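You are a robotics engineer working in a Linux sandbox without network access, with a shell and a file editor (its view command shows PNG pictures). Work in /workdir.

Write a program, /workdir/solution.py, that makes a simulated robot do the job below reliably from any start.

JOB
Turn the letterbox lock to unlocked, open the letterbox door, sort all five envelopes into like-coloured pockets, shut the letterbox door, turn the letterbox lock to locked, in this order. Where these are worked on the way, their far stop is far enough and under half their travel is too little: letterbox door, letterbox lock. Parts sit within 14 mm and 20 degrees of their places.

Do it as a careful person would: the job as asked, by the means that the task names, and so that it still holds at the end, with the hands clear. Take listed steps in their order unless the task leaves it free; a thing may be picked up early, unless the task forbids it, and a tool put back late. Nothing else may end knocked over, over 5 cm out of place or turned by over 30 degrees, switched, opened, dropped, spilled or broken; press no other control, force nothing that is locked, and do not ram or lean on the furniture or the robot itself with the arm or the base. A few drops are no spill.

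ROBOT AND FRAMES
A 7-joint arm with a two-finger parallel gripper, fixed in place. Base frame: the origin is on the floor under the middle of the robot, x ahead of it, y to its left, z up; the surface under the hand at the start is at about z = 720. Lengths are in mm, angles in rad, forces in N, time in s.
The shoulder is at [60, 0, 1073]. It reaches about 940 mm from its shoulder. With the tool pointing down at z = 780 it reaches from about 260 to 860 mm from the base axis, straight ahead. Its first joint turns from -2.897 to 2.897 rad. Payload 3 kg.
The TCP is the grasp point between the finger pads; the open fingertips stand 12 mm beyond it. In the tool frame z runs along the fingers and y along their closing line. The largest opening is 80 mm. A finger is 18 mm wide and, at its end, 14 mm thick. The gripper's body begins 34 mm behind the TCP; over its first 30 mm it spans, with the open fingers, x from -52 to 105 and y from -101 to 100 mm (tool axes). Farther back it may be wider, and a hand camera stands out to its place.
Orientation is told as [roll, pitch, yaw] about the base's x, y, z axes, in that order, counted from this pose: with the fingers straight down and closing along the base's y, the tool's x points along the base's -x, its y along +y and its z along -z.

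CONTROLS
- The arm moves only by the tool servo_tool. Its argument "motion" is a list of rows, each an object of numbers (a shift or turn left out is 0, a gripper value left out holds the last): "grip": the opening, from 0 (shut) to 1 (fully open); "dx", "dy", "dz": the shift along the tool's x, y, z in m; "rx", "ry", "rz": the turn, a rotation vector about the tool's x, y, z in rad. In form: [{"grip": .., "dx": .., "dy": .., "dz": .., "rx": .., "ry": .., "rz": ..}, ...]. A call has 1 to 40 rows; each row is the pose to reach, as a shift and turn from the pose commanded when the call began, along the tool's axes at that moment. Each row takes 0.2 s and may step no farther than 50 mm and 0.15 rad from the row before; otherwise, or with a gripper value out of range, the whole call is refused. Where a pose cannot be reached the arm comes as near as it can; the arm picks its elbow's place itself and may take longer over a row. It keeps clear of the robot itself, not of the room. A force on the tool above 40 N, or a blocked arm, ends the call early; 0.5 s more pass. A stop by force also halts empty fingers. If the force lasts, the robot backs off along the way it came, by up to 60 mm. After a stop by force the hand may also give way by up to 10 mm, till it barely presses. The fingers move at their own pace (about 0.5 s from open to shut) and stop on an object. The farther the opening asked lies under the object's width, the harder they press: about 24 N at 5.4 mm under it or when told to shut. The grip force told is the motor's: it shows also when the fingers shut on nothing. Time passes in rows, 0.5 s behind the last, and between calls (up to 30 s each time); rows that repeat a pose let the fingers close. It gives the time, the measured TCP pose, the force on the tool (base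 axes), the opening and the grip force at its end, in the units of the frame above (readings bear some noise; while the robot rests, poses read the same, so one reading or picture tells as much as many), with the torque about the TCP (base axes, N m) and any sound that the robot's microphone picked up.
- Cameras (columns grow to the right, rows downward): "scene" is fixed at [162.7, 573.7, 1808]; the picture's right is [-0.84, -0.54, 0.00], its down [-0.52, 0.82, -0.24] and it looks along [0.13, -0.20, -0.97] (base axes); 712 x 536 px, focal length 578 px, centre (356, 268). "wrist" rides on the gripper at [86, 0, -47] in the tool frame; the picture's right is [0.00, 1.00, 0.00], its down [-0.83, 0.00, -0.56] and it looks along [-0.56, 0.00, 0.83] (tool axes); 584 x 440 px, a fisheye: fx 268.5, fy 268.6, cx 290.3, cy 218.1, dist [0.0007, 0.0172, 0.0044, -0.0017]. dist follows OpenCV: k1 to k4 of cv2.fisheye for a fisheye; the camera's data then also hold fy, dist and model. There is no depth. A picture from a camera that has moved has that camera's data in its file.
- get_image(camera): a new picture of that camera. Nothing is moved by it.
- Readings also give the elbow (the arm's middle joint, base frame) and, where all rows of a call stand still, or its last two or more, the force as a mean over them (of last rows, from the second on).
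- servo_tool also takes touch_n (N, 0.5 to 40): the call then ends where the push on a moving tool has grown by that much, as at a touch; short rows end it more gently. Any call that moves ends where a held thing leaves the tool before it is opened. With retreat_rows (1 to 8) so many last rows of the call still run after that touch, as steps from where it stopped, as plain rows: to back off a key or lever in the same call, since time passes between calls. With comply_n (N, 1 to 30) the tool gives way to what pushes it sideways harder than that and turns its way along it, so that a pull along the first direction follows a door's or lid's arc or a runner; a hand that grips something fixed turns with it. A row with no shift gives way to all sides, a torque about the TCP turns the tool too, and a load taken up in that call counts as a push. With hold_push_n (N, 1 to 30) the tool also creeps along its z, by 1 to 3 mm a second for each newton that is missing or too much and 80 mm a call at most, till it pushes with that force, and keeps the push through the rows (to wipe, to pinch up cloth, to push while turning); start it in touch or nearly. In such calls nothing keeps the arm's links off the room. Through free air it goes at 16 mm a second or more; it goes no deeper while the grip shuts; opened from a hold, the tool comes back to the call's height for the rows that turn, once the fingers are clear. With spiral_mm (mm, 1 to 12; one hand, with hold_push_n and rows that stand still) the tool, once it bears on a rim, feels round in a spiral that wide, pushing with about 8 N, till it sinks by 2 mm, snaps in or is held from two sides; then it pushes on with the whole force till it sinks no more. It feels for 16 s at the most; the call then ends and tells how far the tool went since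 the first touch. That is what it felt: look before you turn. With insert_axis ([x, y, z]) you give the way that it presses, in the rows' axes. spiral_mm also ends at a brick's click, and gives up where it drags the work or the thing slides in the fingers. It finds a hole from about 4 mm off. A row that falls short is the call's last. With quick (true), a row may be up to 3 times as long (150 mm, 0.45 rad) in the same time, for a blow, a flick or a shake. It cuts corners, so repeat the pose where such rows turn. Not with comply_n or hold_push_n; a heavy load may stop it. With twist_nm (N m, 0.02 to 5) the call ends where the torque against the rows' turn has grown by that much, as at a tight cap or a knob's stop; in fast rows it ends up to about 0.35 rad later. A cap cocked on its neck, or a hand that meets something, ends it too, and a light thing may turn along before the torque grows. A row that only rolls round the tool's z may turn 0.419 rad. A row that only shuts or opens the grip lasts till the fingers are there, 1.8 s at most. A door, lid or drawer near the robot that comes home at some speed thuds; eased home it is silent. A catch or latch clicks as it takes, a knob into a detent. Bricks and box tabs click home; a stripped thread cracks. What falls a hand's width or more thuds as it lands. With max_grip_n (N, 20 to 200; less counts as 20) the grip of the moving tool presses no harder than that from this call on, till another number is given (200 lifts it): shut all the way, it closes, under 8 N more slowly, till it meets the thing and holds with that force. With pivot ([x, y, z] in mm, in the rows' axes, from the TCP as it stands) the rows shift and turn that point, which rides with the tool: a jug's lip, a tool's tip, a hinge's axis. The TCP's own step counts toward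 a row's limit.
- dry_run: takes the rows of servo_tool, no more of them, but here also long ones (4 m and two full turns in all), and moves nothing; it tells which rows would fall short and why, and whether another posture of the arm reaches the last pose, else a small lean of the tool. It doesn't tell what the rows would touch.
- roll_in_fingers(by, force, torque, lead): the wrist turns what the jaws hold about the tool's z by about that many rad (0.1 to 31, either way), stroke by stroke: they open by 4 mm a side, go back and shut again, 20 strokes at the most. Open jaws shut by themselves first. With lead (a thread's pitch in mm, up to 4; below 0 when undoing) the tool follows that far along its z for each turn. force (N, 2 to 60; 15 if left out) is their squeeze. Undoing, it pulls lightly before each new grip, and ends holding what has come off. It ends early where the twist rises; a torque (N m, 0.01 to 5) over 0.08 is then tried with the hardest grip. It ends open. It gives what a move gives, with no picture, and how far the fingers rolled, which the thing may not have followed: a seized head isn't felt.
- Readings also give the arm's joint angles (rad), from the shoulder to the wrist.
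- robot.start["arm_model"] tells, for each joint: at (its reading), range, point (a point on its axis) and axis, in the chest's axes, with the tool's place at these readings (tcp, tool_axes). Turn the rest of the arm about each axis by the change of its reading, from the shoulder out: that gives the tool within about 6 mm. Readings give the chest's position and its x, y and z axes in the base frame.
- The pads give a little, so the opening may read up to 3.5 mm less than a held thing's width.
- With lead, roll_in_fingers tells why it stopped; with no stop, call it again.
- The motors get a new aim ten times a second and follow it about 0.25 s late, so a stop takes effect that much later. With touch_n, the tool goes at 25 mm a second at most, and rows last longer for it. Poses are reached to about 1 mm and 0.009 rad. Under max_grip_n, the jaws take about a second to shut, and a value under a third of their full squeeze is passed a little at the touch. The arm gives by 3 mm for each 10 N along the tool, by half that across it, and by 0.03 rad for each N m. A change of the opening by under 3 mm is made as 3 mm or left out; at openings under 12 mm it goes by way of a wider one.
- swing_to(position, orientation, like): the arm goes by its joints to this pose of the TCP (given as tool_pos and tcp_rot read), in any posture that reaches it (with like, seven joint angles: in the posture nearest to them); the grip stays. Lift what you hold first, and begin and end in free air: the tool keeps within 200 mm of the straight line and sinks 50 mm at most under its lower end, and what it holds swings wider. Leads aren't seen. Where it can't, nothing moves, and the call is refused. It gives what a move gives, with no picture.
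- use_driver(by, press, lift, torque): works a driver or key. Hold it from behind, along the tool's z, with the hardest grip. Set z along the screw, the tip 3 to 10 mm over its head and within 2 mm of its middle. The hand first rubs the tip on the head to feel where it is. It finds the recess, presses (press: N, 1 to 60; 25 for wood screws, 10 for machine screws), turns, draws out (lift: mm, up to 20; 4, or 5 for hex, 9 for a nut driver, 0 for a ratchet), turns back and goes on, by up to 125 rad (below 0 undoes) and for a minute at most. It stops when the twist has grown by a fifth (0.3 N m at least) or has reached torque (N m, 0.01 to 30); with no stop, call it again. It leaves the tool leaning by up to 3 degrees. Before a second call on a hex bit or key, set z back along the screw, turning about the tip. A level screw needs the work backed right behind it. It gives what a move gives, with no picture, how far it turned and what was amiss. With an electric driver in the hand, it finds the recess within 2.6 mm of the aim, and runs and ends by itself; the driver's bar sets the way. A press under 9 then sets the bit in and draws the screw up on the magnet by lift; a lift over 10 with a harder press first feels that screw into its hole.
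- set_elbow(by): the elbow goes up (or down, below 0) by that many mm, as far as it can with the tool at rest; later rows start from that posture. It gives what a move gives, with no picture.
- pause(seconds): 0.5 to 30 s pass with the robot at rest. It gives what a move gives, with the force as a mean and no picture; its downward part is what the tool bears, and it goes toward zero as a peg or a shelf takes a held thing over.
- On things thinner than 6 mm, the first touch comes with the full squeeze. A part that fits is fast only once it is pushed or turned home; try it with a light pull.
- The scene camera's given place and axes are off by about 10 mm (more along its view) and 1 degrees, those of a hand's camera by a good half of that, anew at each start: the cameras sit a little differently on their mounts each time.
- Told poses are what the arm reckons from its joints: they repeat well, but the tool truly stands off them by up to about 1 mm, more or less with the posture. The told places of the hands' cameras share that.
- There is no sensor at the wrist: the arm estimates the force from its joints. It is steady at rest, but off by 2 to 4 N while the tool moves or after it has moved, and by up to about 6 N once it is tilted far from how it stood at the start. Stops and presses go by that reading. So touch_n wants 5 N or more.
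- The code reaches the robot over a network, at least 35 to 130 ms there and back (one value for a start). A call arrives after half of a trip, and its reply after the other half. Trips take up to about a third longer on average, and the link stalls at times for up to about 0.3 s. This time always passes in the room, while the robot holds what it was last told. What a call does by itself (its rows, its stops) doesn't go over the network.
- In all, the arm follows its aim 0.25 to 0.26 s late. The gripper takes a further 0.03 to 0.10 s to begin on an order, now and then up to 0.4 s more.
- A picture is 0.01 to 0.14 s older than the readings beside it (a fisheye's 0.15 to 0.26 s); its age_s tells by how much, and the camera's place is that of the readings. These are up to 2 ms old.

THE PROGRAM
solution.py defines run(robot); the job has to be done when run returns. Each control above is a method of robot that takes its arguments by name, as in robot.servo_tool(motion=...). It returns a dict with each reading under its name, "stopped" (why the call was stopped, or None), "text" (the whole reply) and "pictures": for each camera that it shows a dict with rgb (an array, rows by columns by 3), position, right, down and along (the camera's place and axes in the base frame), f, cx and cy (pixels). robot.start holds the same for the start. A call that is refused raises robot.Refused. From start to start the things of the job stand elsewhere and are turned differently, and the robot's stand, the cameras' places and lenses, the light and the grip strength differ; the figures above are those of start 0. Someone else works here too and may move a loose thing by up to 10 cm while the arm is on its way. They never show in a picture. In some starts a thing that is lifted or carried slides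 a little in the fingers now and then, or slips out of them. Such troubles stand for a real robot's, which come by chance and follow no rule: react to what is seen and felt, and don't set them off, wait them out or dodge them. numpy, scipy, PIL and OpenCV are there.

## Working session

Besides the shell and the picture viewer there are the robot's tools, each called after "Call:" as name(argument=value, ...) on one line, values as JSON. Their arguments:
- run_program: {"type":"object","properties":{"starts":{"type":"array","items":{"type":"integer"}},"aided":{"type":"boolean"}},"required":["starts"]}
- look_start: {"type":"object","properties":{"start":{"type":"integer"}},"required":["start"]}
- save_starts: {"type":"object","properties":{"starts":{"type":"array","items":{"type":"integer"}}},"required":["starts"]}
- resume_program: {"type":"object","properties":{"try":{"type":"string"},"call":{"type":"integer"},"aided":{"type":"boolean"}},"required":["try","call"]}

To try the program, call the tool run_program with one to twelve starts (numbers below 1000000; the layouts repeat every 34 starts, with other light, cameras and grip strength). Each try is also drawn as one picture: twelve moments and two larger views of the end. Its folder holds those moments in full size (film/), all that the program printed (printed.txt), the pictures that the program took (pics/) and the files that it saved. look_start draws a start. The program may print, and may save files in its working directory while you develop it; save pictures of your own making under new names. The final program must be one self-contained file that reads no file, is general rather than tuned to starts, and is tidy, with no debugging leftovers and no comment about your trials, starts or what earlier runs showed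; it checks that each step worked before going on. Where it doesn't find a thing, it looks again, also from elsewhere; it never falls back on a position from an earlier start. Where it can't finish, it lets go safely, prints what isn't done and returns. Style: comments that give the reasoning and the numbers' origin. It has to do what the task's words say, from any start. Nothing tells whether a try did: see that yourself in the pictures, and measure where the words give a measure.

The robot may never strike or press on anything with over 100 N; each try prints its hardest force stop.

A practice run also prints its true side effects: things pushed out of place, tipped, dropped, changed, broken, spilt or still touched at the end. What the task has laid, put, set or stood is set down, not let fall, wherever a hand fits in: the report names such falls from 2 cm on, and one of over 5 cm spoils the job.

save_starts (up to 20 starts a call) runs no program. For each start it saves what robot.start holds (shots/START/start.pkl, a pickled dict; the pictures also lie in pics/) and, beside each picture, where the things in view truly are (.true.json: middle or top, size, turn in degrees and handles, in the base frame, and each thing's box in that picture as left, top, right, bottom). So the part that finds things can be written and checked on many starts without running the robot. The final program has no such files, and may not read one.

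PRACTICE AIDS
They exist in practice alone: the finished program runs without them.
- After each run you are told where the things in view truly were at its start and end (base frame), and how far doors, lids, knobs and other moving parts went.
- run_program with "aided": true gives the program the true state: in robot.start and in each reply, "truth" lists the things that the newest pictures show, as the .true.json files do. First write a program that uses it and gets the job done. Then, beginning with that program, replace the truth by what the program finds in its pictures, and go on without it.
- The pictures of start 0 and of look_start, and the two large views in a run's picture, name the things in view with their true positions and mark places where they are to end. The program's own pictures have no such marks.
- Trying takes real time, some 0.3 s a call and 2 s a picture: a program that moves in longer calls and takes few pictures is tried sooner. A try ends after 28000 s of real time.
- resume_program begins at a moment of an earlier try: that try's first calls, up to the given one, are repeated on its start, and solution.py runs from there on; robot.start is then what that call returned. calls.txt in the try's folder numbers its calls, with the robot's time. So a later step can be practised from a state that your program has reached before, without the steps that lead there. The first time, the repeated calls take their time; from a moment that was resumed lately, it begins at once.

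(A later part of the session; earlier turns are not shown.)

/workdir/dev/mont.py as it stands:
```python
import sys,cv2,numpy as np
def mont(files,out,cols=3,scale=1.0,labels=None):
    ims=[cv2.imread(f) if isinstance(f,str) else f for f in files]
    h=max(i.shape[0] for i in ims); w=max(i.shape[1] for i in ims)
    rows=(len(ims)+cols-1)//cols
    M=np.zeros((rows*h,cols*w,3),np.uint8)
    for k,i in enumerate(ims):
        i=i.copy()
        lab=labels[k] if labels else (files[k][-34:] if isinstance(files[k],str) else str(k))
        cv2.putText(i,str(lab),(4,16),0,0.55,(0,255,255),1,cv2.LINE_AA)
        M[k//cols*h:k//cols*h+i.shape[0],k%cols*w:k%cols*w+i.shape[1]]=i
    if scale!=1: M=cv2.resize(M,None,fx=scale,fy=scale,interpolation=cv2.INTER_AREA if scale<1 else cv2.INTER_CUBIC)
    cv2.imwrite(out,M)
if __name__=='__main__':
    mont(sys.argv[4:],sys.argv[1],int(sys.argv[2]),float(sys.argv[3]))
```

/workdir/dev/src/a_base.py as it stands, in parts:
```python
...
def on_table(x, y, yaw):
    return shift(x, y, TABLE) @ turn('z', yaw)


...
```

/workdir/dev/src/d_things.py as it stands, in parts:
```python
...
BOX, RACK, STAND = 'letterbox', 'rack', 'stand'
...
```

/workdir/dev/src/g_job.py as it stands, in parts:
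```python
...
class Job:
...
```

Call:
run_program(starts=[23,25,29,30,31,33,66,34,35,36,37,38], aided=true)

```text
start 23: the program ran to its end; ended at 622 s after 366 calls; force stops 0; side effects: none; picture: runs/033_start23/film.png
truly, at the start (base frame, mm): letterbox door middle [376.0, 677.0, 858.0], turned to 0.0 degrees (shut 0.0, open 112.0); sorting rack middle [658.0, 499.0, 776.0], turned -162.0 degrees; red envelope middle [409.0, 354.0, 781.0], turned -44.0 degrees; purple envelope middle [364.0, 309.0, 781.0], turned -44.0 degrees; orange envelope middle [431.0, 377.0, 781.0], turned -44.0 degrees; teal envelope middle [387.0, 332.0, 781.0], turned -44.0 degrees; letter stand middle [395.0, 341.0, 738.0], turned -44.0 degrees
truly, at the end (base frame, mm): letterbox lock middle [432.0, 633.0, 863.0], turned to 1.0 degrees (shut 0.0, open 90.0); letterbox door middle [379.0, 675.0, 858.0], turned to 0.2 degrees (shut 0.0, open 112.0); sorting rack middle [658.0, 499.0, 776.0], turned -162.0 degrees; brown envelope middle [647.0, 546.0, 791.0], turned 18.0 degrees; red envelope middle [654.0, 516.0, 796.0], turned -162.0 degrees; purple envelope middle [667.0, 483.0, 835.0], turned -164.0 degrees; orange envelope middle [674.0, 455.0, 816.0], turned -162.0 degrees; teal envelope middle [684.0, 425.0, 826.0], turned -162.0 degrees; black key middle [415.0, 628.0, 863.0], turned 44.0 degrees; letterbox middle [411.0, 707.0, 866.0], turned -44.0 degrees; letter stand middle [398.0, 343.0, 738.0], turned -44.0 degrees
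truly, parts that move: letterbox door turns from 0 (shut) to 112 (open) degrees: 0 at the start, 0 to 112 on the way, 0.2 at the end; letterbox lock turns from 0 (shut) to 90 (open) degrees: 0 at the start, 0 to 88.6 on the way, 1 at the end
TROUBLE  place it slipped out of the fingers 0.44
TROUBLE  sort it is not seen in its pocket 0.48
TROUBLE  sort it is not seen in its pocket 0.53
TROUBLE  sort it is not seen in its pocket 0.52
Not done: sort the purple envelope (it is not seen in its pocket).

start 25: the program ran to its end; ended at 683 s after 389 calls; force stops 2, the hardest at 66 N; side effects: none; picture: runs/033_start25/film.png
truly, at the start (base frame, mm): letterbox door middle [467.0, 564.0, 858.0], turned to 0.0 degrees (shut 0.0, open 112.0); sorting rack middle [679.0, 372.0, 776.0], turned -166.0 degrees; red envelope middle [536.0, 158.0, 781.0], turned -56.0 degrees; purple envelope middle [483.0, 123.0, 781.0], turned -56.0 degrees; orange envelope middle [563.0, 176.0, 781.0], turned -56.0 degrees; teal envelope middle [509.0, 140.0, 781.0], turned -56.0 degrees; black key middle [512.0, 526.0, 863.0], turned 59.0 degrees; letterbox middle [490.0, 602.0, 866.0], turned -31.0 degrees; letter stand middle [520.0, 147.0, 738.0], turned -56.0 degrees
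truly, at the end (base frame, mm): letterbox lock middle [375.0, 508.0, 855.0], turned to 88.7 degrees (shut 0.0, open 90.0); letterbox door middle [409.0, 556.0, 858.0], turned to 112.0 degrees (shut 0.0, open 112.0); sorting rack middle [679.0, 372.0, 776.0], turned -166.0 degrees; brown envelope middle [597.0, 491.0, 720.0], turned 11.0 degrees; red envelope middle [669.0, 397.0, 796.0], turned -166.0 degrees; purple envelope middle [678.0, 366.0, 806.0], turned -166.0 degrees; orange envelope middle [683.0, 334.0, 816.0], turned -166.0 degrees; teal envelope middle [695.0, 304.0, 826.0], turned -166.0 degrees; letterbox middle [563.0, 632.0, 866.0], turned -20.0 degrees; letter stand middle [519.0, 146.0, 738.0], turned -56.0 degrees
truly, parts that move: letterbox door turns from 0 (shut) to 112 (open) degrees: 0 at the start, 0 to 112 on the way, 112 at the end; letterbox lock turns from 0 (shut) to 90 (open) degrees: 0 at the start, 0 to 88.7 on the way, 88.7 at the end
TROUBLE  place its pocket is out of reach 0.89
TROUBLE  place its pocket is out of reach 0.89
TROUBLE  place its pocket is out of reach 0.89
TROUBLE  place its pocket is out of reach 0.89
Not done: sort the brown envelope (its pocket is out of reach).
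TROUBLE swing_door.locate measure the letterbox is not seen 0.17
TROUBLE swing_door.locate measure the letterbox is not seen 0.25
TROUBLE swing_door.locate measure the letterbox is not seen 0.19
TROUBLE swing_door locate the letterbox is not seen 0.19
TROUBLE swing_door locate the arm stopped short: the force on the tool passed its limit at 66 N (the readings are from after the stop); the commanded pose is now the measured one 0.19
TROUBLE swing_door enter the arm stopped short: the force on the tool passed its limit at 51 N (the readings are from after the stop); the commanded pose is now the measured one 0.19
TROUBLE swing_door.locate measure the letterbox is not seen 0.2
TROUBLE swing_door.locate measure the letterbox is not seen 0.18
TROUBLE swing_door.locate measure the letterbox is not seen 0.21
TROUBLE swing_door locate the letterbox is not seen 0.21
Not done: shut the door (the letterbox is not seen).
Not begun: lock the letterbox.

start 29: the program ran to its end; ended at 710 s after 412 calls; force stops 0; side effects: none; picture: runs/033_start29/film.png
truly, at the start (base frame, mm): letterbox door middle [364.0, 655.0, 858.0], turned to 0.0 degrees (shut 0.0, open 112.0); sorting rack middle [643.0, 489.0, 776.0], turned 10.0 degrees; red envelope middle [401.0, 387.0, 781.0], turned -54.0 degrees; purple envelope middle [349.0, 349.0, 781.0], turned -54.0 degrees; orange envelope middle [427.0, 406.0, 781.0], turned -54.0 degrees; teal envelope middle [375.0, 368.0, 781.0], turned -54.0 degrees; black key middle [373.0, 596.0, 863.0], turned 17.0 degrees; letter stand middle [385.0, 375.0, 738.0], turned -54.0 degrees; letterbox middle [406.0, 668.0, 866.0], turned -73.0 degrees
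truly, at the end (base frame, mm): letterbox lock middle [400.0, 606.0, 863.0], turned to 2.5 degrees (shut 0.0, open 90.0); letterbox door middle [374.0, 668.0, 858.0], turned to 0.0 degrees (shut 0.0, open 112.0); sorting rack middle [643.0, 489.0, 776.0], turned 10.0 degrees; brown envelope middle [654.0, 430.0, 791.0], turned 10.0 degrees; red envelope middle [648.0, 463.0, 796.0], turned 10.0 degrees; purple envelope middle [642.0, 495.0, 806.0], turned 10.0 degrees; orange envelope middle [638.0, 526.0, 816.0], turned 10.0 degrees; teal envelope middle [632.0, 558.0, 826.0], turned -170.0 degrees; black key middle [382.0, 609.0, 863.0], turned 17.0 degrees; letterbox middle [416.0, 681.0, 866.0], turned -73.0 degrees; letter stand middle [385.0, 376.0, 738.0], turned -54.0 degrees
truly, parts that move: letterbox door turns from 0 (shut) to 112 (open) degrees: 0 at the start, 0 to 112 on the way, 0 at the end; letterbox lock turns from 0 (shut) to 90 (open) degrees: 0 at the start, 0 to 87.6 on the way, 2.5 at the end; letter scale tare button slides from 0 (shut) to 2 (open) mm: -0 at the start, -0 to -0 on the way, -0 at the end
TROUBLE  sort it is not seen in its pocket 0.42
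TROUBLE  sort it is not seen in its pocket 0.46
TROUBLE  sort it is not seen in its pocket 0.32
TROUBLE  sort it is not seen in its pocket 0.32
Not done: sort the brown envelope (it is not seen in its pocket).
TROUBLE set_lock work_key it slipped out of the fingers 0.4
TROUBLE  back_off the arm stopped short: out of reach 0.4

start 30: the program ran to its end; ended at 614 s after 348 calls; force stops 0; side effects: none; picture: runs/033_start30/film.png
truly, at the start (base frame, mm): letterbox door middle [403.0, 618.0, 858.0], turned to 0.0 degrees (shut 0.0, open 112.0); sorting rack middle [685.0, 387.0, 776.0], turned -79.0 degrees; red envelope middle [553.0, 210.0, 781.0], turned -44.0 degrees; purple envelope middle [509.0, 164.0, 781.0], turned -44.0 degrees; orange envelope middle [575.0, 233.0, 781.0], turned -44.0 degrees; teal envelope middle [531.0, 187.0, 781.0], turned -44.0 degrees
truly, at the end (base frame, mm): letterbox lock middle [447.0, 574.0, 863.0], turned to 2.1 degrees (shut 0.0, open 90.0); letterbox door middle [399.0, 622.0, 858.0], turned to 0.1 degrees (shut 0.0, open 112.0); sorting rack middle [685.0, 387.0, 776.0], turned -79.0 degrees; brown envelope middle [626.0, 372.0, 791.0], turned -79.0 degrees; red envelope middle [658.0, 383.0, 796.0], turned 101.0 degrees; purple envelope middle [690.0, 387.0, 806.0], turned -79.0 degrees; orange envelope middle [721.0, 395.0, 817.0], turned -78.0 degrees; teal envelope middle [752.0, 402.0, 826.0], turned -79.0 degrees; black key middle [430.0, 570.0, 863.0], turned 40.0 degrees; letterbox middle [434.0, 650.0, 866.0], turned -51.0 degrees
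truly, parts that move: letterbox door turns from 0 (shut) to 112 (open) degrees: 0 at the start, 0 to 112 on the way, 0.1 at the end; letterbox lock turns from 0 (shut) to 90 (open) degrees: 0 at the start, 0 to 90 on the way, 2.1 at the end

start 31: the program ran to its end; ended at 604 s after 361 calls; force stops 0; side effects: none; picture: runs/033_start31/film.png
truly, at the start (base frame, mm): letterbox door middle [338.0, 685.0, 858.0], turned to 0.0 degrees (shut 0.0, open 112.0); sorting rack middle [614.0, 568.0, 776.0], turned -104.0 degrees; red envelope middle [499.0, 366.0, 781.0], turned -44.0 degrees; purple envelope middle [455.0, 320.0, 781.0], turned -44.0 degrees; orange envelope middle [521.0, 389.0, 781.0], turned -44.0 degrees; teal envelope middle [477.0, 343.0, 781.0], turned -44.0 degrees
truly, at the end (base frame, mm): letterbox lock middle [405.0, 676.0, 863.0], turned to 1.8 degrees (shut 0.0, open 90.0); letterbox door middle [339.0, 683.0, 858.0], turned to -0.0 degrees (shut 0.0, open 112.0); sorting rack middle [614.0, 568.0, 776.0], turned -104.0 degrees; brown envelope middle [556.0, 583.0, 791.0], turned 76.0 degrees; red envelope middle [589.0, 575.0, 797.0], turned -104.0 degrees; purple envelope middle [620.0, 566.0, 807.0], turned -104.0 degrees; orange envelope middle [650.0, 555.0, 816.0], turned -104.0 degrees; teal envelope middle [681.0, 549.0, 826.0], turned -104.0 degrees; black key middle [394.0, 653.0, 862.0], turned 86.0 degrees; letterbox middle [348.0, 726.0, 866.0], turned -12.0 degrees; letter stand middle [486.0, 352.0, 738.0], turned -44.0 degrees
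truly, parts that move: letterbox door turns from 0 (shut) to 112 (open) degrees: 0 at the start, 0 to 112 on the way, -0 at the end; letterbox lock turns from 0 (shut) to 90 (open) degrees: 0 at the start, 0 to 87.6 on the way, 1.8 at the end

start 33: the program ran to its end; ended at 621 s after 365 calls; force stops 0; side effects: none; picture: runs/033_start33/film.png
truly, at the start (base frame, mm): letterbox door middle [675.0, 241.0, 858.0], turned to 0.0 degrees (shut 0.0, open 112.0); sorting rack middle [780.0, -116.0, 776.0], turned 83.0 degrees; red envelope middle [485.0, -109.0, 781.0], turned -67.0 degrees; purple envelope middle [426.0, -134.0, 781.0], turned -67.0 degrees; orange envelope middle [515.0, -96.0, 781.0], turned -67.0 degrees; teal envelope middle [456.0, -121.0, 781.0], turned -67.0 degrees; black key middle [636.0, 196.0, 863.0], turned -32.0 degrees; letterbox middle [712.0, 218.0, 866.0], turned -122.0 degrees; letter stand middle [467.0, -116.0, 738.0], turned -67.0 degrees
truly, at the end (base frame, mm): letterbox lock middle [645.0, 177.0, 863.0], turned to 0.0 degrees (shut 0.0, open 90.0); letterbox door middle [673.0, 238.0, 858.0], turned to 0.0 degrees (shut 0.0, open 112.0); sorting rack middle [780.0, -116.0, 776.0], turned 83.0 degrees; brown envelope middle [828.0, -121.0, 791.0], turned 83.0 degrees; red envelope middle [798.0, -117.0, 796.0], turned -97.0 degrees; purple envelope middle [766.0, -113.0, 806.0], turned -97.0 degrees; orange envelope middle [734.0, -110.0, 817.0], turned -97.0 degrees; teal envelope middle [703.0, -107.0, 827.0], turned -98.0 degrees; black key middle [635.0, 192.0, 863.0], turned -31.0 degrees; letterbox middle [711.0, 215.0, 866.0], turned -121.0 degrees
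truly, parts that move: letterbox door turns from 0 (shut) to 112 (open) degrees: 0 at the start, 0 to 112 on the way, 0 at the end; letterbox lock turns from 0 (shut) to 90 (open) degrees: 0 at the start, 0 to 89.7 on the way, 0 at the end; top drawer slides from 0 (shut) to 380 (open) mm: 0 at the start, 0 to 0 on the way, 0 at the end

start 66: the program ran to its end; ended at 633 s after 356 calls; force stops 0; side effects: none; picture: runs/033_start66/film.png
truly, at the start (base frame, mm): letterbox door middle [677.0, 274.0, 858.0], turned to 0.0 degrees (shut 0.0, open 112.0); sorting rack middle [697.0, -77.0, 776.0], turned 162.0 degrees; red envelope middle [437.0, -80.0, 781.0], turned -66.0 degrees; purple envelope middle [379.0, -106.0, 781.0], turned -66.0 degrees; orange envelope middle [466.0, -67.0, 781.0], turned -66.0 degrees; teal envelope middle [408.0, -93.0, 781.0], turned -66.0 degrees; letter stand middle [419.0, -88.0, 738.0], turned -66.0 degrees; rubber stamp middle [585.0, -315.0, 759.0], turned -102.0 degrees
truly, at the end (base frame, mm): letterbox lock middle [657.0, 209.0, 863.0], turned to 1.8 degrees (shut 0.0, open 90.0); letterbox door middle [677.0, 273.0, 858.0], turned to 0.0 degrees (shut 0.0, open 112.0); sorting rack middle [697.0, -77.0, 776.0], turned 162.0 degrees; brown envelope middle [711.0, -19.0, 791.0], turned 162.0 degrees; red envelope middle [704.0, -52.0, 797.0], turned -18.0 degrees; purple envelope middle [693.0, -82.0, 807.0], turned -18.0 degrees; orange envelope middle [684.0, -112.0, 816.0], turned 162.0 degrees; teal envelope middle [675.0, -143.0, 826.0], turned -18.0 degrees; black key middle [645.0, 223.0, 863.0], turned -22.0 degrees; letterbox middle [718.0, 256.0, 866.0], turned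 -113.0 degrees
truly, parts that move: letterbox door turns from 0 (shut) to 112 (open) degrees: 0 at the start, 0 to 112 on the way, 0 at the end; letterbox lock turns from 0 (shut) to 90 (open) degrees: 0 at the start, 0 to 88.4 on the way, 1.8 at the end; letter scale tare button slides from 0 (shut) to 2 (open) mm: -0 at the start, -0 to -0 on the way, -0 at the end

start 34: the program ran to its end; ended at 692 s after 406 calls; force stops 0; side effects: none; picture: runs/033_start34/film.png
truly, at the start (base frame, mm): letterbox door middle [343.0, 609.0, 858.0], turned to 0.0 degrees (shut 0.0, open 112.0); sorting rack middle [605.0, 412.0, 776.0], turned 56.0 degrees; red envelope middle [371.0, 281.0, 781.0], turned -50.0 degrees; purple envelope middle [322.0, 240.0, 781.0], turned -50.0 degrees; orange envelope middle [396.0, 302.0, 781.0], turned -50.0 degrees; teal envelope middle [347.0, 261.0, 781.0], turned -50.0 degrees; black key middle [358.0, 552.0, 863.0], turned 23.0 degrees
truly, at the end (base frame, mm): letterbox lock middle [373.0, 554.0, 863.0], turned to 0.8 degrees (shut 0.0, open 90.0); letterbox door middle [341.0, 613.0, 858.0], turned to 0.1 degrees (shut 0.0, open 112.0); sorting rack middle [607.0, 413.0, 776.0], turned 57.0 degrees; brown envelope middle [658.0, 380.0, 791.0], turned 57.0 degrees; red envelope middle [631.0, 400.0, 796.0], turned 57.0 degrees; purple envelope middle [604.0, 418.0, 806.0], turned 57.0 degrees; orange envelope middle [574.0, 430.0, 816.0], turned 57.0 degrees; teal envelope middle [550.0, 451.0, 826.0], turned 57.0 degrees; black key middle [355.0, 556.0, 863.0], turned 22.0 degrees; letterbox middle [383.0, 630.0, 866.0], turned -68.0 degrees; letter stand middle [357.0, 270.0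, 738.0], turned -50.0 degrees
truly, parts that move: letterbox door turns from 0 (shut) to 112 (open) degrees: 0 at the start, 0 to 112 on the way, 0.1 at the end; letterbox lock turns from 0 (shut) to 90 (open) degrees: 0 at the start, 0 to 89 on the way, 0.8 at the end

start 35: the program ran to its end; ended at 600 s after 356 calls; force stops 0; side effects: none; picture: runs/033_start35/film.png
truly, at the start (base frame, mm): letterbox lock middle [401.0, 627.0, 863.0], turned to 0.0 degrees (shut 0.0, open 90.0); letterbox door middle [346.0, 665.0, 858.0], turned to 0.0 degrees (shut 0.0, open 112.0); sorting rack middle [624.0, 547.0, 776.0], turned 74.0 degrees; brown envelope middle [386.0, 699.0, 832.0], turned -131.0 degrees; red envelope middle [516.0, 308.0, 781.0], turned -56.0 degrees; purple envelope middle [463.0, 273.0, 781.0], turned -56.0 degrees; orange envelope middle [543.0, 326.0, 781.0], turned -56.0 degrees; teal envelope middle [489.0, 290.0, 781.0], turned -56.0 degrees; black key middle [385.0, 620.0, 863.0], turned 49.0 degrees; letter stand middle [500.0, 297.0, 738.0], turned -56.0 degrees; letterbox middle [375.0, 699.0, 866.0], turned -41.0 degrees
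truly, at the end (base frame, mm): letterbox lock middle [394.0, 630.0, 863.0], turned to 1.9 degrees (shut 0.0, open 90.0); letterbox door middle [341.0, 670.0, 858.0], turned to 0.0 degrees (shut 0.0, open 112.0); sorting rack middle [624.0, 547.0, 776.0], turned 74.0 degrees; brown envelope middle [682.0, 531.0, 791.0], turned 74.0 degrees; red envelope middle [650.0, 540.0, 796.0], turned -106.0 degrees; purple envelope middle [618.0, 545.0, 806.0], turned -106.0 degrees; orange envelope middle [589.0, 559.0, 816.0], turned -106.0 degrees; teal envelope middle [558.0, 567.0, 826.0], turned -106.0 degrees; black key middle [378.0, 624.0, 863.0], turned 46.0 degrees; letterbox middle [371.0, 703.0, 866.0], turned -43.0 degrees; letter stand middle [504.0, 299.0, 738.0], turned -56.0 degrees
truly, parts that move: letterbox lock turns from 0 (shut) to 90 (open) degrees: 0 at the start, 0 to 87.9 on the way, 1.9 at the end; letterbox door turns from 0 (shut) to 112 (open) degrees: 0 at the start, 0 to 112 on the way, 0 at the end

start 36: the program ran to its end; ended at 660 s after 398 calls; force stops 0; side effects: none; picture: runs/033_start36/film.png
truly, at the start (base frame, mm): letterbox lock middle [360.0, 643.0, 863.0], turned to 0.0 degrees (shut 0.0, open 90.0); letterbox door middle [315.0, 694.0, 858.0], turned to 0.0 degrees (shut 0.0, open 112.0); sorting rack middle [556.0, 554.0, 776.0], turned 23.0 degrees; red envelope middle [368.0, 416.0, 781.0], turned -56.0 degrees; purple envelope middle [315.0, 380.0, 781.0], turned -56.0 degrees; orange envelope middle [394.0, 434.0, 781.0], turned -56.0 degrees; teal envelope middle [342.0, 398.0, 781.0], turned -56.0 degrees; letter stand middle [352.0, 405.0, 738.0], turned -56.0 degrees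; rubber stamp middle [672.0, 297.0, 759.0], turned -57.0 degrees; black key middle [343.0, 641.0, 863.0], turned 36.0 degrees
truly, at the end (base frame, mm): letterbox lock middle [362.0, 644.0, 863.0], turned to 1.8 degrees (shut 0.0, open 90.0); letterbox door middle [317.0, 694.0, 858.0], turned to 0.0 degrees (shut 0.0, open 112.0); sorting rack middle [556.0, 554.0, 776.0], turned 23.0 degrees; brown envelope middle [580.0, 499.0, 791.0], turned 23.0 degrees; red envelope middle [567.0, 530.0, 796.0], turned 23.0 degrees; purple envelope middle [556.0, 560.0, 806.0], turned 23.0 degrees; orange envelope middle [542.0, 589.0, 816.0], turned 23.0 degrees; teal envelope middle [529.0, 618.0, 826.0], turned 23.0 degrees; black key middle [344.0, 642.0, 863.0], turned 35.0 degrees; letterbox middle [353.0, 721.0, 866.0], turned -54.0 degrees; letter stand middle [355.0, 407.0, 738.0], turned -56.0 degrees
truly, parts that move: letterbox lock turns from 0 (shut) to 90 (open) degrees: 0 at the start, 0 to 88.2 on the way, 1.8 at the end; letterbox door turns from 0 (shut) to 112 (open) degrees: 0 at the start, 0 to 112 on the way, 0 at the end
TROUBLE  sort it is not seen in its pocket 0.54
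TROUBLE  sort it is not seen in its pocket 0.49
TROUBLE  sort it is not seen in its pocket 0.53
TROUBLE  sort it is not seen in its pocket 0.55
Not done: sort the red envelope (it is not seen in its pocket).
TROUBLE  sort it is not seen in its pocket 0.35
TROUBLE  sort it is not seen in its pocket 0.29
TROUBLE  sort it is not seen in its pocket 0.27
TROUBLE  sort it is not seen in its pocket 0.29
Not done: sort the brown envelope (it is not seen in its pocket).

start 37: the program ran to its end; ended at 643 s after 355 calls; force stops 0; side effects: none; picture: runs/033_start37/film.png
truly, at the start (base frame, mm): letterbox lock middle [441.0, 520.0, 863.0], turned to 0.0 degrees (shut 0.0, open 90.0); letterbox door middle [382.0, 552.0, 858.0], turned to 0.0 degrees (shut 0.0, open 112.0); sorting rack middle [594.0, 335.0, 776.0], turned 137.0 degrees; brown envelope middle [417.0, 590.0, 832.0], turned -124.0 degrees; red envelope middle [559.0, 106.0, 781.0], turned -54.0 degrees; purple envelope middle [508.0, 69.0, 781.0], turned -54.0 degrees; orange envelope middle [585.0, 125.0, 781.0], turned -54.0 degrees; teal envelope middle [534.0, 87.0, 781.0], turned -54.0 degrees; black key middle [425.0, 511.0, 863.0], turned 56.0 degrees; letterbox middle [407.0, 589.0, 866.0], turned -34.0 degrees; letter stand middle [544.0, 95.0, 738.0], turned -54.0 degrees
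truly, at the end (base frame, mm): letterbox lock middle [438.0, 523.0, 863.0], turned to 1.2 degrees (shut 0.0, open 90.0); letterbox door middle [379.0, 555.0, 858.0], turned to 0.2 degrees (shut 0.0, open 112.0); sorting rack middle [594.0, 335.0, 776.0], turned 137.0 degrees; brown envelope middle [637.0, 376.0, 791.0], turned -43.0 degrees; red envelope middle [612.0, 354.0, 796.0], turned -43.0 degrees; purple envelope middle [591.0, 330.0, 806.0], turned -43.0 degrees; orange envelope middle [568.0, 308.0, 816.0], turned -43.0 degrees; teal envelope middle [546.0, 284.0, 826.0], turned -43.0 degrees; black key middle [422.0, 514.0, 863.0], turned 55.0 degrees; letterbox middle [404.0, 592.0, 866.0], turned -35.0 degrees
truly, parts that move: letterbox lock turns from 0 (shut) to 90 (open) degrees: 0 at the start, 0 to 88.9 on the way, 1.2 at the end; letterbox door turns from 0 (shut) to 112 (open) degrees: 0 at the start, 0 to 112 on the way, 0.2 at the end

start 38: the program ran to its end; ended at 648 s after 381 calls; force stops 0; side effects: none; picture: runs/033_start38/film.png
truly, at the start (base frame, mm): letterbox lock middle [355.0, 641.0, 863.0], turned to 0.0 degrees (shut 0.0, open 90.0); letterbox door middle [323.0, 701.0, 858.0], turned to 0.0 degrees (shut 0.0, open 112.0); sorting rack middle [560.0, 536.0, 776.0], turned 46.0 degrees; red envelope middle [351.0, 354.0, 781.0], turned -41.0 degrees; purple envelope middle [309.0, 306.0, 781.0], turned -41.0 degrees; orange envelope middle [372.0, 379.0, 781.0], turned -41.0 degrees; teal envelope middle [330.0, 330.0, 781.0], turned -41.0 degrees; black key middle [337.0, 643.0, 863.0], turned 22.0 degrees; letter stand middle [339.0, 340.0, 738.0], turned -41.0 degrees; letterbox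 middle [365.0, 717.0, 866.0], turned -68.0 degrees
truly, at the end (base frame, mm): letterbox lock middle [358.0, 641.0, 863.0], turned to 3.3 degrees (shut 0.0, open 90.0); letterbox door middle [325.0, 699.0, 858.0], turned to 0.0 degrees (shut 0.0, open 112.0); sorting rack middle [560.0, 536.0, 776.0], turned 46.0 degrees; brown envelope middle [606.0, 498.0, 791.0], turned 46.0 degrees; red envelope middle [582.0, 520.0, 796.0], turned -134.0 degrees; purple envelope middle [560.0, 544.0, 806.0], turned 46.0 degrees; orange envelope middle [387.0, 452.0, 725.0], turned -43.0 degrees; teal envelope middle [638.0, 361.0, 721.0], turned -154.0 degrees; black key middle [340.0, 641.0, 863.0], turned 23.0 degrees; letterbox middle [366.0, 717.0, 866.0], turned -67.0 degrees; letter stand middle [339.0, 340.0, 738.0], turned -42.0 degrees
truly, parts that move: letterbox lock turns from 0 (shut) to 90 (open) degrees: 0 at the start, 0 to 87.4 on the way, 3.3 at the end; letterbox door turns from 0 (shut) to 112 (open) degrees: 0 at the start, 0 to 112 on the way, 0 at the end
TROUBLE place enter it slipped out of the fingers 0.8
TROUBLE  sort it is not seen in its pocket 0.1
TROUBLE  sort it is not seen in its pocket 0.12
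TROUBLE  sort it is not seen in its pocket 0.08
Not done: sort the orange envelope (it is not seen in its pocket).
TROUBLE place enter it slipped out of the fingers 0.75
TROUBLE  sort it is not seen in its pocket 0.21
TROUBLE  sort it is not seen in its pocket 0.23
TROUBLE  sort it is not seen in its pocket 0.23
Not done: sort the teal envelope (it is not seen in its pocket).
```

```bash
cd /workdir/dev; python rep.py 033 | grep -v "TROUBLE.*not seen" | cut -c1-230 | sed 's/; the commanded pose is now the measured one//' | grep -v calibrate
```

```text
033_start23 |let q0.63 mv5 e[2.4,1.9,2.1,1.2] |rac q0.43 mv2 e[1.0,2.5,0.0,0.8] |sta q0.39 mv3 e[2.2,1.4,0.0,0.6] _key0.42 card0.68 cket0.48 door0.62 keys 0.4 89.0 89.3 87.9 89.2 1.0
     STOP place.move.f stopped in row 11: the held thing left the tool [-0.3, -0.5, 0.2] [653.2, 474.3, 910.0]
     TROUBLE  place it slipped out of the fingers 0.44
033_start25 |let q0.64 mv2 e[1.9,1.4,1.0,0.9] |rac q0.39 mv3 e[3.0,2.1,0.0,0.9] |sta q0.47 mv2 e[3.8,2.6,0.0,0.3] _key0.43 card0.65 cket0.90 door0.45 keys -0.2 89.1 89.6 89.9
     TROUBLE  place its pocket is out of reach 0.89
     TROUBLE  place its pocket is out of reach 0.89
     TROUBLE  place its pocket is out of reach 0.89
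     TROUBLE  place its pocket is out of reach 0.89
     STOP put_down.move.f stopped in row 30: the force on the tool changed by as much as was asked; the commanded pose now lie [1.3, 0.7, 2.9] [359.2, 261.0, 861.6]
     STOP swing_door.locate.travel.<genexpr>.swing.f the force on the tool passed its limit at 66 N (the readings are from after the stop); the commanded [0.8, -0.3, -1.1] [40
     TROUBLE swing_door locate the arm stopped short: the force on the tool passed its limit at 66 N (the readings are from after the stop); the commanded pose is now the meas
     STOP swing_door.enter.travel.<genexpr>.swing.f the force on the tool passed its limit at 51 N (the readings are from after the stop); the commanded [-0.4, -2.3, 3.8] [395
     TROUBLE swing_door enter the arm stopped short: the force on the tool passed its limit at 51 N (the readings are from after the stop); the commanded pose is now the measu
033_start29 |let q0.63 mv24 e[4.2,6.5,1.3,4.9] |rac q0.48 mv2 e[1.0,2.2,0.0,1.4] |sta q0.43 mv3 e[1.7,2.0,0.0,0.6] _key0.39 card0.70 cket0.32 door0.47 keys 0.2 88.2 88.5 85.1 88.8 47.1 2.9
     STOP place.move.f stopped in row 10: the force on the tool changed by as much as was asked; the commanded pose now lie [-0.4, 0.0, 1.0] [632.7, 554.7, 874.0]
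     STOP set_lock.work_key.move.move.f stopped in row 40: the held thing left the tool [-1.5, -1.3, -0.2] [346.7, 592.6, 863.5]
     TROUBLE set_lock work_key it slipped out of the fingers 0.4
     TROUBLE  back_off the arm stopped short: out of reach 0.4
033_start30 |let q0.64 mv5 e[1.0,3.2,0.9,0.8] |rac q0.43 mv6 e[1.8,4.6,0.0,0.7] |sta q0.47 mv4 e[2.9,2.0,0.0,0.7] _key0.35 card0.71 cket0.88 door0.58 keys 0.7 87.4 88.8 113.4 115.0 0.5
033_start31 |let q0.59 mv8 e[2.0,2.4,0.9,0.9] |rac q0.43 mv3 e[2.4,2.3,0.0,0.8] |sta q0.40 mv4 e[4.9,1.3,0.0,0.8] _key0.30 card0.58 cket0.59 door0.77 keys -2.3 90.6 88.4 89.1 90.5 3.2
033_start33 |let q0.66 mv4 e[2.5,3.2,1.2,1.3] |rac q0.51 mv1 e[1.7,2.2,0.0,0.5] |sta q0.45 mv3 e[1.8,2.3,0.0,0.5] _key0.32 card0.73 cket0.71 door0.37 keys -1.2 90.0 90.9 90.5 88.8 -0.4
033_start34 |let q0.59 mv4 e[2.6,1.4,1.5,0.9] |rac q0.43 mv5 e[2.1,1.8,0.0,0.6] |sta q0.45 mv3 e[5.3,1.4,0.0,0.4] _key0.29 card0.69 cket0.64 door0.45 keys -0.5 89.3 89.3 89.0 89.1 1.1
     STOP place.move.f stopped in row 10: the force on the tool changed by as much as was asked; the commanded pose now lie [0.7, 0.1, 4.3] [629.9, 395.3, 843.2]
     STOP place.move.f stopped in row 10: the force on the tool changed by as much as was asked; the commanded pose now lie [-2.5, 0.8, 4.5] [604.3, 414.8, 853.2]
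     STOP place.move.f stopped in row 13: the force on the tool changed by as much as was asked; the commanded pose now lie [-1.8, -3.3, 2.1] [589.9, 440.9, 918.9]
     STOP place.move.f stopped in row 12: the force on the tool changed by as much as was asked; the commanded pose now lie [-0.4, 0.1, 3.2] [590.1, 442.6, 919.3]
     STOP place.move.f stopped in row 10: the force on the tool changed by as much as was asked; the commanded pose now lie [-0.7, 1.2, 1.8] [574.0, 426.2, 868.2]
     STOP place.move.f stopped in row 11: the force on the tool changed by as much as was asked; the commanded pose now lie [-0.6, 1.1, 2.7] [617.8, 289.0, 905.9]
     STOP place.move.f stopped in row 10: the force on the tool changed by as much as was asked; the commanded pose now lie [-0.9, -0.8, 1.5] [619.0, 290.5, 906.8]
033_start35 |let q0.57 mv5 e[2.6,4.3,0.8,1.2] |rac q0.43 mv2 e[3.0,3.6,0.0,0.9] |sta q0.42 mv3 e[3.5,2.0,0.0,0.4] _key0.35 card0.70 cket0.70 door0.66 keys -0.4 89.8 90.3 88.6 88.5 2.9
033_start36 |let q0.65 mv4 e[1.1,3.4,1.0,1.0] |rac q0.49 mv1 e[2.2,1.9,0.0,0.4] |sta q0.45 mv8 e[7.3,1.8,0.0,0.8] _key0.32 card0.60 cket0.27 door0.59 keys -0.1 89.1 88.2 87.2 89.6 2.4
     STOP place.move.f stopped in row 10: the force on the tool changed by as much as was asked; the commanded pose now lie [3.3, -0.8, 0.7] [532.8, 612.3, 872.4]
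033_start37 |let q0.64 mv5 e[2.5,2.0,0.9,0.7] |rac q0.49 mv2 e[2.4,2.2,0.0,0.9] |sta q0.45 mv5 e[5.3,1.9,0.0,0.3] _key0.36 card0.70 cket0.75 door0.63 keys -0.9 89.4 88.5 89.1 89.1 1.3
033_start38 |let q0.59 mv5 e[1.2,2.0,2.1,1.0] |rac q0.63 mv1 e[1.0,0.8,0.0,0.4] |sta q0.40 mv5 e[3.4,2.0,0.0,0.5] _key0.33 card0.70 cket0.08 door0.38 keys -0.4 87.4 88.9 87.8 88.5 2.1
     STOP place.move.f stopped in row 10: the force on the tool changed by as much as was asked; the commanded pose now lie [-3.1, 0.5, -2.5] [560.4, 536.1, 863.5]
     STOP place.enter.travel.<genexpr>.swing.f the held thing left the tool [-0.5, 2.2, -1.8] [418.7, 448.1, 1002.1]
     TROUBLE place enter it slipped out of the fingers 0.8
     STOP place.enter.travel.<genexpr>.swing.f the held thing left the tool [1.7, -1.5, -2.1] [588.0, 353.8, 1036.7]
     TROUBLE place enter it slipped out of the fingers 0.75
033_start66 |let q0.57 mv3 e[1.8,1.2,1.3,1.3] |rac q0.49 mv2 e[3.3,1.9,0.0,0.4] |sta q0.43 mv4 e[1.6,2.8,0.0,0.5] _key0.43 card0.67 cket0.89 door0.54 keys 0.4 89.6 89.8 86.9 90.6 1.9
```

View /workdir/runs/033_start38/film.png

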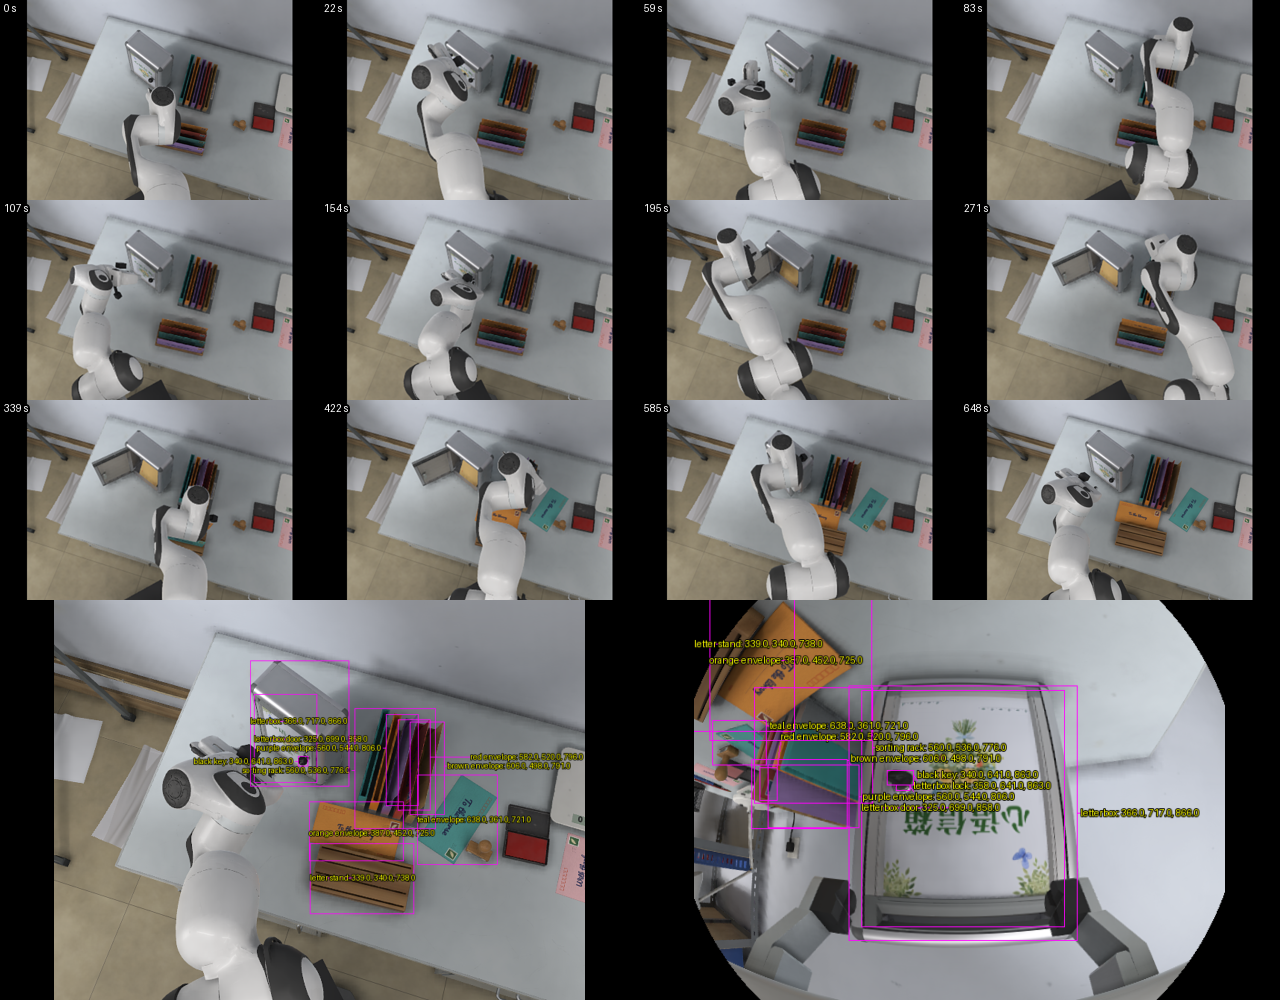

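```bash
cd /workdir/runs; grep -n -A60 "choose_side" 033_start25/log.txt | grep "way\|choose" | head; grep -n -B8 -A3 "out of reach" 033_start25/log.txt | head -14 | cut -c1-200;  grep -A22 "STOP put_down" 033_start25/log.txt | cut -c1-190; echo; grep -B14 -A12 "STOP set_lock" 033_start29/log.txt | cut -c1-170
```

```text
59:  choose_side -1
64-  way red 4.2 (0, (0, -7, 0))
75-  way purple 3.9 (0, (0, -7, 0))
86-  way orange 4.0 (0, (0, -7, 0))
97-  way teal 4.0 (0, (0, -7, 0))
119-look v35_takeletter t494 op79.4 box[489.0, 602.0, 866.0] -32.0 0 door 111.7 lock 88.7
120-  fit see_letter 0.16
121-  fit see_letter 0.76
122-  see_letter True corner[ -0.8 -93.9 223.4] err[-0.3 -0.3 -1.5] tilt 108 lean 17.3 slew 31.9
123-  way brown 0 (None, None)
124-look v36_steepengrip t531 op0.3 box[489.0, 600.0, 866.0] -33.0 0 door 111.5 lock 88.7
125-  measure stand q0.89 moved 0.5 err[-2.1 -1.5  0. ] 0.2 door 112.0
126-  way brown 0 (None, None)
127:TROUBLE  place its pocket is out of reach 0.89
128-  way brown 0 (None, None)
129:TROUBLE  place its pocket is out of reach 0.89
130-  way brown 0 (None, None)
131:TROUBLE  place its pocket is out of reach 0.89
132-  way brown 0 (None, None)
STOP put_down.move.f stopped in row 30: the force on the tool changed by as much as was asked; the commanded pose now lie [1.3, 0.7, 2.9] [359.2, 261.0, 861.6]
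  enter swing_door 0
look v37_swingdoor-locate t590 op80.1 box[554.0, 603.0, 869.0] 1.0 4 door 112.0 lock 88.7
TROUBLE swing_door.locate measure the letterbox is not seen 0.17
look v38_swingdoor-locate t593 op80.1 box[554.0, 608.0, 869.0] 0.0 4 door 88.0 lock 88.7
TROUBLE swing_door.locate measure the letterbox is not seen 0.25
look v39_swingdoor-locate t603 op80.1 box[556.0, 622.0, 866.0] -1.0 0 door 100.8 lock 88.7
TROUBLE swing_door.locate measure the letterbox is not seen 0.19
TROUBLE swing_door locate the letterbox is not seen 0.19
  enter swing_door 0
STOP swing_door.locate.travel.<genexpr>.swing.f the force on the tool passed its limit at 66 N (the readings are from after the stop); the commanded [0.8, -0.3, -1.1] [408.9, 472.8, 1000.3]
TROUBLE swing_door locate the arm stopped short: the force on the tool passed its limit at 66 N (the readings are from after the stop); the commanded pose is now the measured one 0.19
STOP swing_door.enter.travel.<genexpr>.swing.f the force on the tool passed its limit at 51 N (the readings are from after the stop); the commanded [-0.4, -2.3, 3.8] [395.0, 484.9, 996.1]
TROUBLE swing_door enter the arm stopped short: the force on the tool passed its limit at 51 N (the readings are from after the stop); the commanded pose is now the measured one 0.19
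  enter swing_door 0
look v40_swingdoor-locate t669 op80.1 box[563.0, 632.0, 866.0] -20.0 0 door 112.0 lock 88.7
TROUBLE swing_door.locate measure the letterbox is not seen 0.2
look v41_swingdoor-locate t673 op80.1 box[563.0, 632.0, 866.0] -20.0 0 door 112.0 lock 88.7
TROUBLE swing_door.locate measure the letterbox is not seen 0.18
look v42_swingdoor-locate t683 op80.1 box[563.0, 632.0, 866.0] -20.0 0 door 112.0 lock 88.7
TROUBLE swing_door.locate measure the letterbox is not seen 0.21
TROUBLE swing_door locate the letterbox is not seen 0.21
END t683 op80.1 box[563.0, 632.0, 866.0] -20.0 0 door 112.0 lock 88.7 cpu 54

  fit in_pocket 0.32
TROUBLE  sort it is not seen in its pocket 0.32
  enter swing_door 2
look v41_swingdoor-locate t630 op80.1 box[405.0, 670.0, 866.0] -73.0 0 door 4.3 lock 87.6
  measure letterbox q0.81 moved 13.1 err[ 4.  -6.2 -0.5] -4.9 door 0.0
  swing_door t630 op80.1 box[405.0, 670.0, 866.0] -73.0 0 door 4.3 lock 87.6
look v42_setlock-locate t634 op80.1 box[405.0, 670.0, 866.0] -73.0 0 door 4.3 lock 87.6
  measure letterbox q0.80 moved 0.1 err[ 3.9 -6.3 -0.5] -4.9 door 0.0
  enter set_lock 0
look v43_setlock-seekey t639 op80.1 box[405.0, 670.0, 866.0] -73.0 0 door 4.3 lock 87.6
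  measure letterbox q0.70 moved 0.7 err[ 4.2 -6.5 -0.1] -4.7 door 0.0
  fit see_key 0.74
  fit see_key 0.4
  see_key out 0.0 key 88.8
STOP set_lock.work_key.move.move.f stopped in row 40: the held thing left the tool; the commanded pose is now the measured one [-1.5, -1.3, -0.2] [346.7, 592.6, 863.5]
TROUBLE set_lock work_key it slipped out of the fingers 0.4
TROUBLE  back_off the arm stopped short: out of reach 0.4
look v44_setlock-locate t672 op79.6 box[415.0, 680.0, 866.0] -74.0 0 door 0.1 lock 46.6
  measure letterbox q0.85 moved 24.4 err[ 0.8 -0.5 -0.4] -1.7 door 0.0
  enter set_lock 0
look v45_setlock-seekey t676 op79.6 box[415.0, 680.0, 866.0] -74.0 0 door 0.1 lock 46.6
  measure letterbox q0.79 moved 4.8 err[-0.4  0.6 -0.5] 0.2 door 0.0
  fit see_key 0.75
  fit see_key 0.39
  see_key out 0.0 key 47.1
  work_key t697 op24.3 box[416.0, 681.0, 866.0] -73.0 0 door 0.0 lock 2.5
look v46_setlock-seekey t700 op79.6 box[416.0, 681.0, 866.0] -73.0 0 door 0.0 lock 2.5
```

View /workdir/runs/033_start25/film.png

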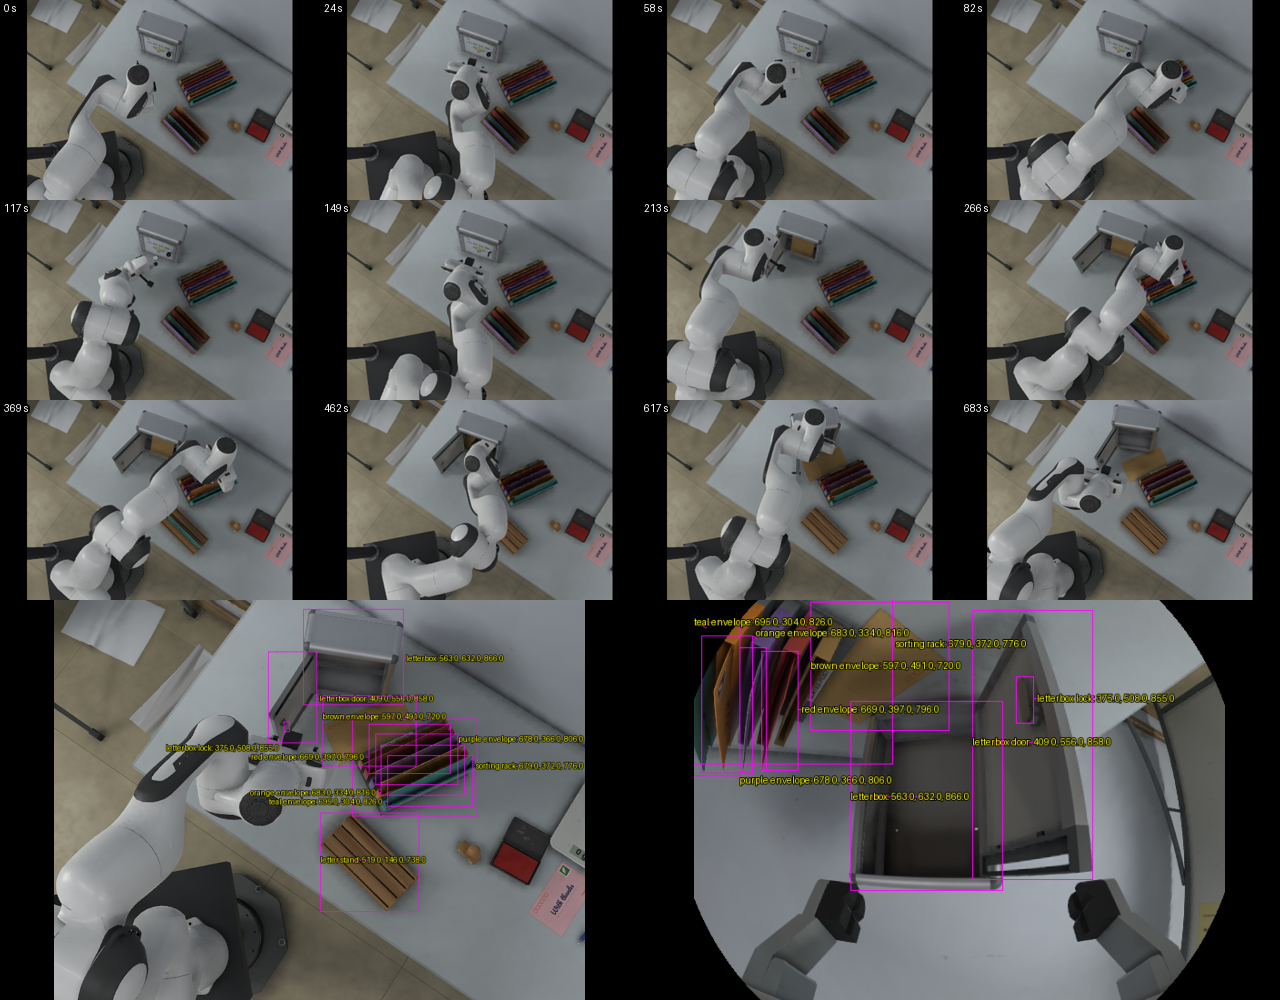

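```bash
cd /workdir/dev
cat layouts.py | head -20; cat > z1.py <<'E'
exec(open('lib.py').read())
import layouts,sys
from multiprocessing import Pool
class R:
    start={'joint angles':[1.335,0.012,0.014,2.231,0.0,0.899,1.351],'tool_pos':[175.3,513.5,1006.3],'tcp_rot':[0,0,0],'opening':80}
def job(l):
    j=Job(R);j.at=dict(zip((BOX,RACK,STAND),[on_table(*p) for p in l]));j.door=112;return j
E
```

```text
import json,os,numpy as np
def load(s):
    T={}
    for c in('wrist','scene'):
        for t in json.load(open(f'/workdir/shots/{s}/pics/000_{c}.true.json'))['things']: T[t['name']]=t
    return T
def poses(s):
    T=load(s);o={}
    if 'letterbox' in T: o['box']=(*T['letterbox']['centre'][:2],np.radians(T['letterbox']['yaw']))
    else:
        d=T['letterbox door'];pv=np.array(d['pivot'][:2]);h=np.array(d['handles'][0][:2])
        a=np.arctan2(*(h-pv)[::-1])-np.arctan2(-62.6+44.7,145)
        R=np.array([[np.cos(a),-np.sin(a)],[np.sin(a),np.cos(a)]])
        o['box']=(*(pv-R@[-86,-44.7]),a)
    o['rack']=(*T['sorting rack']['centre'][:2],np.radians(T['sorting rack']['yaw']))
    E=np.array([T[c+' envelope']['centre'][:2] for c in('purple','teal','red','orange')]);a=np.radians(T['red envelope']['yaw'])
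    o['env']=E
    o['stand']=(*(E.mean(0)-4*np.array([-np.sin(a),np.cos(a)])),a)
    return o
if __name__=='__main__':
```

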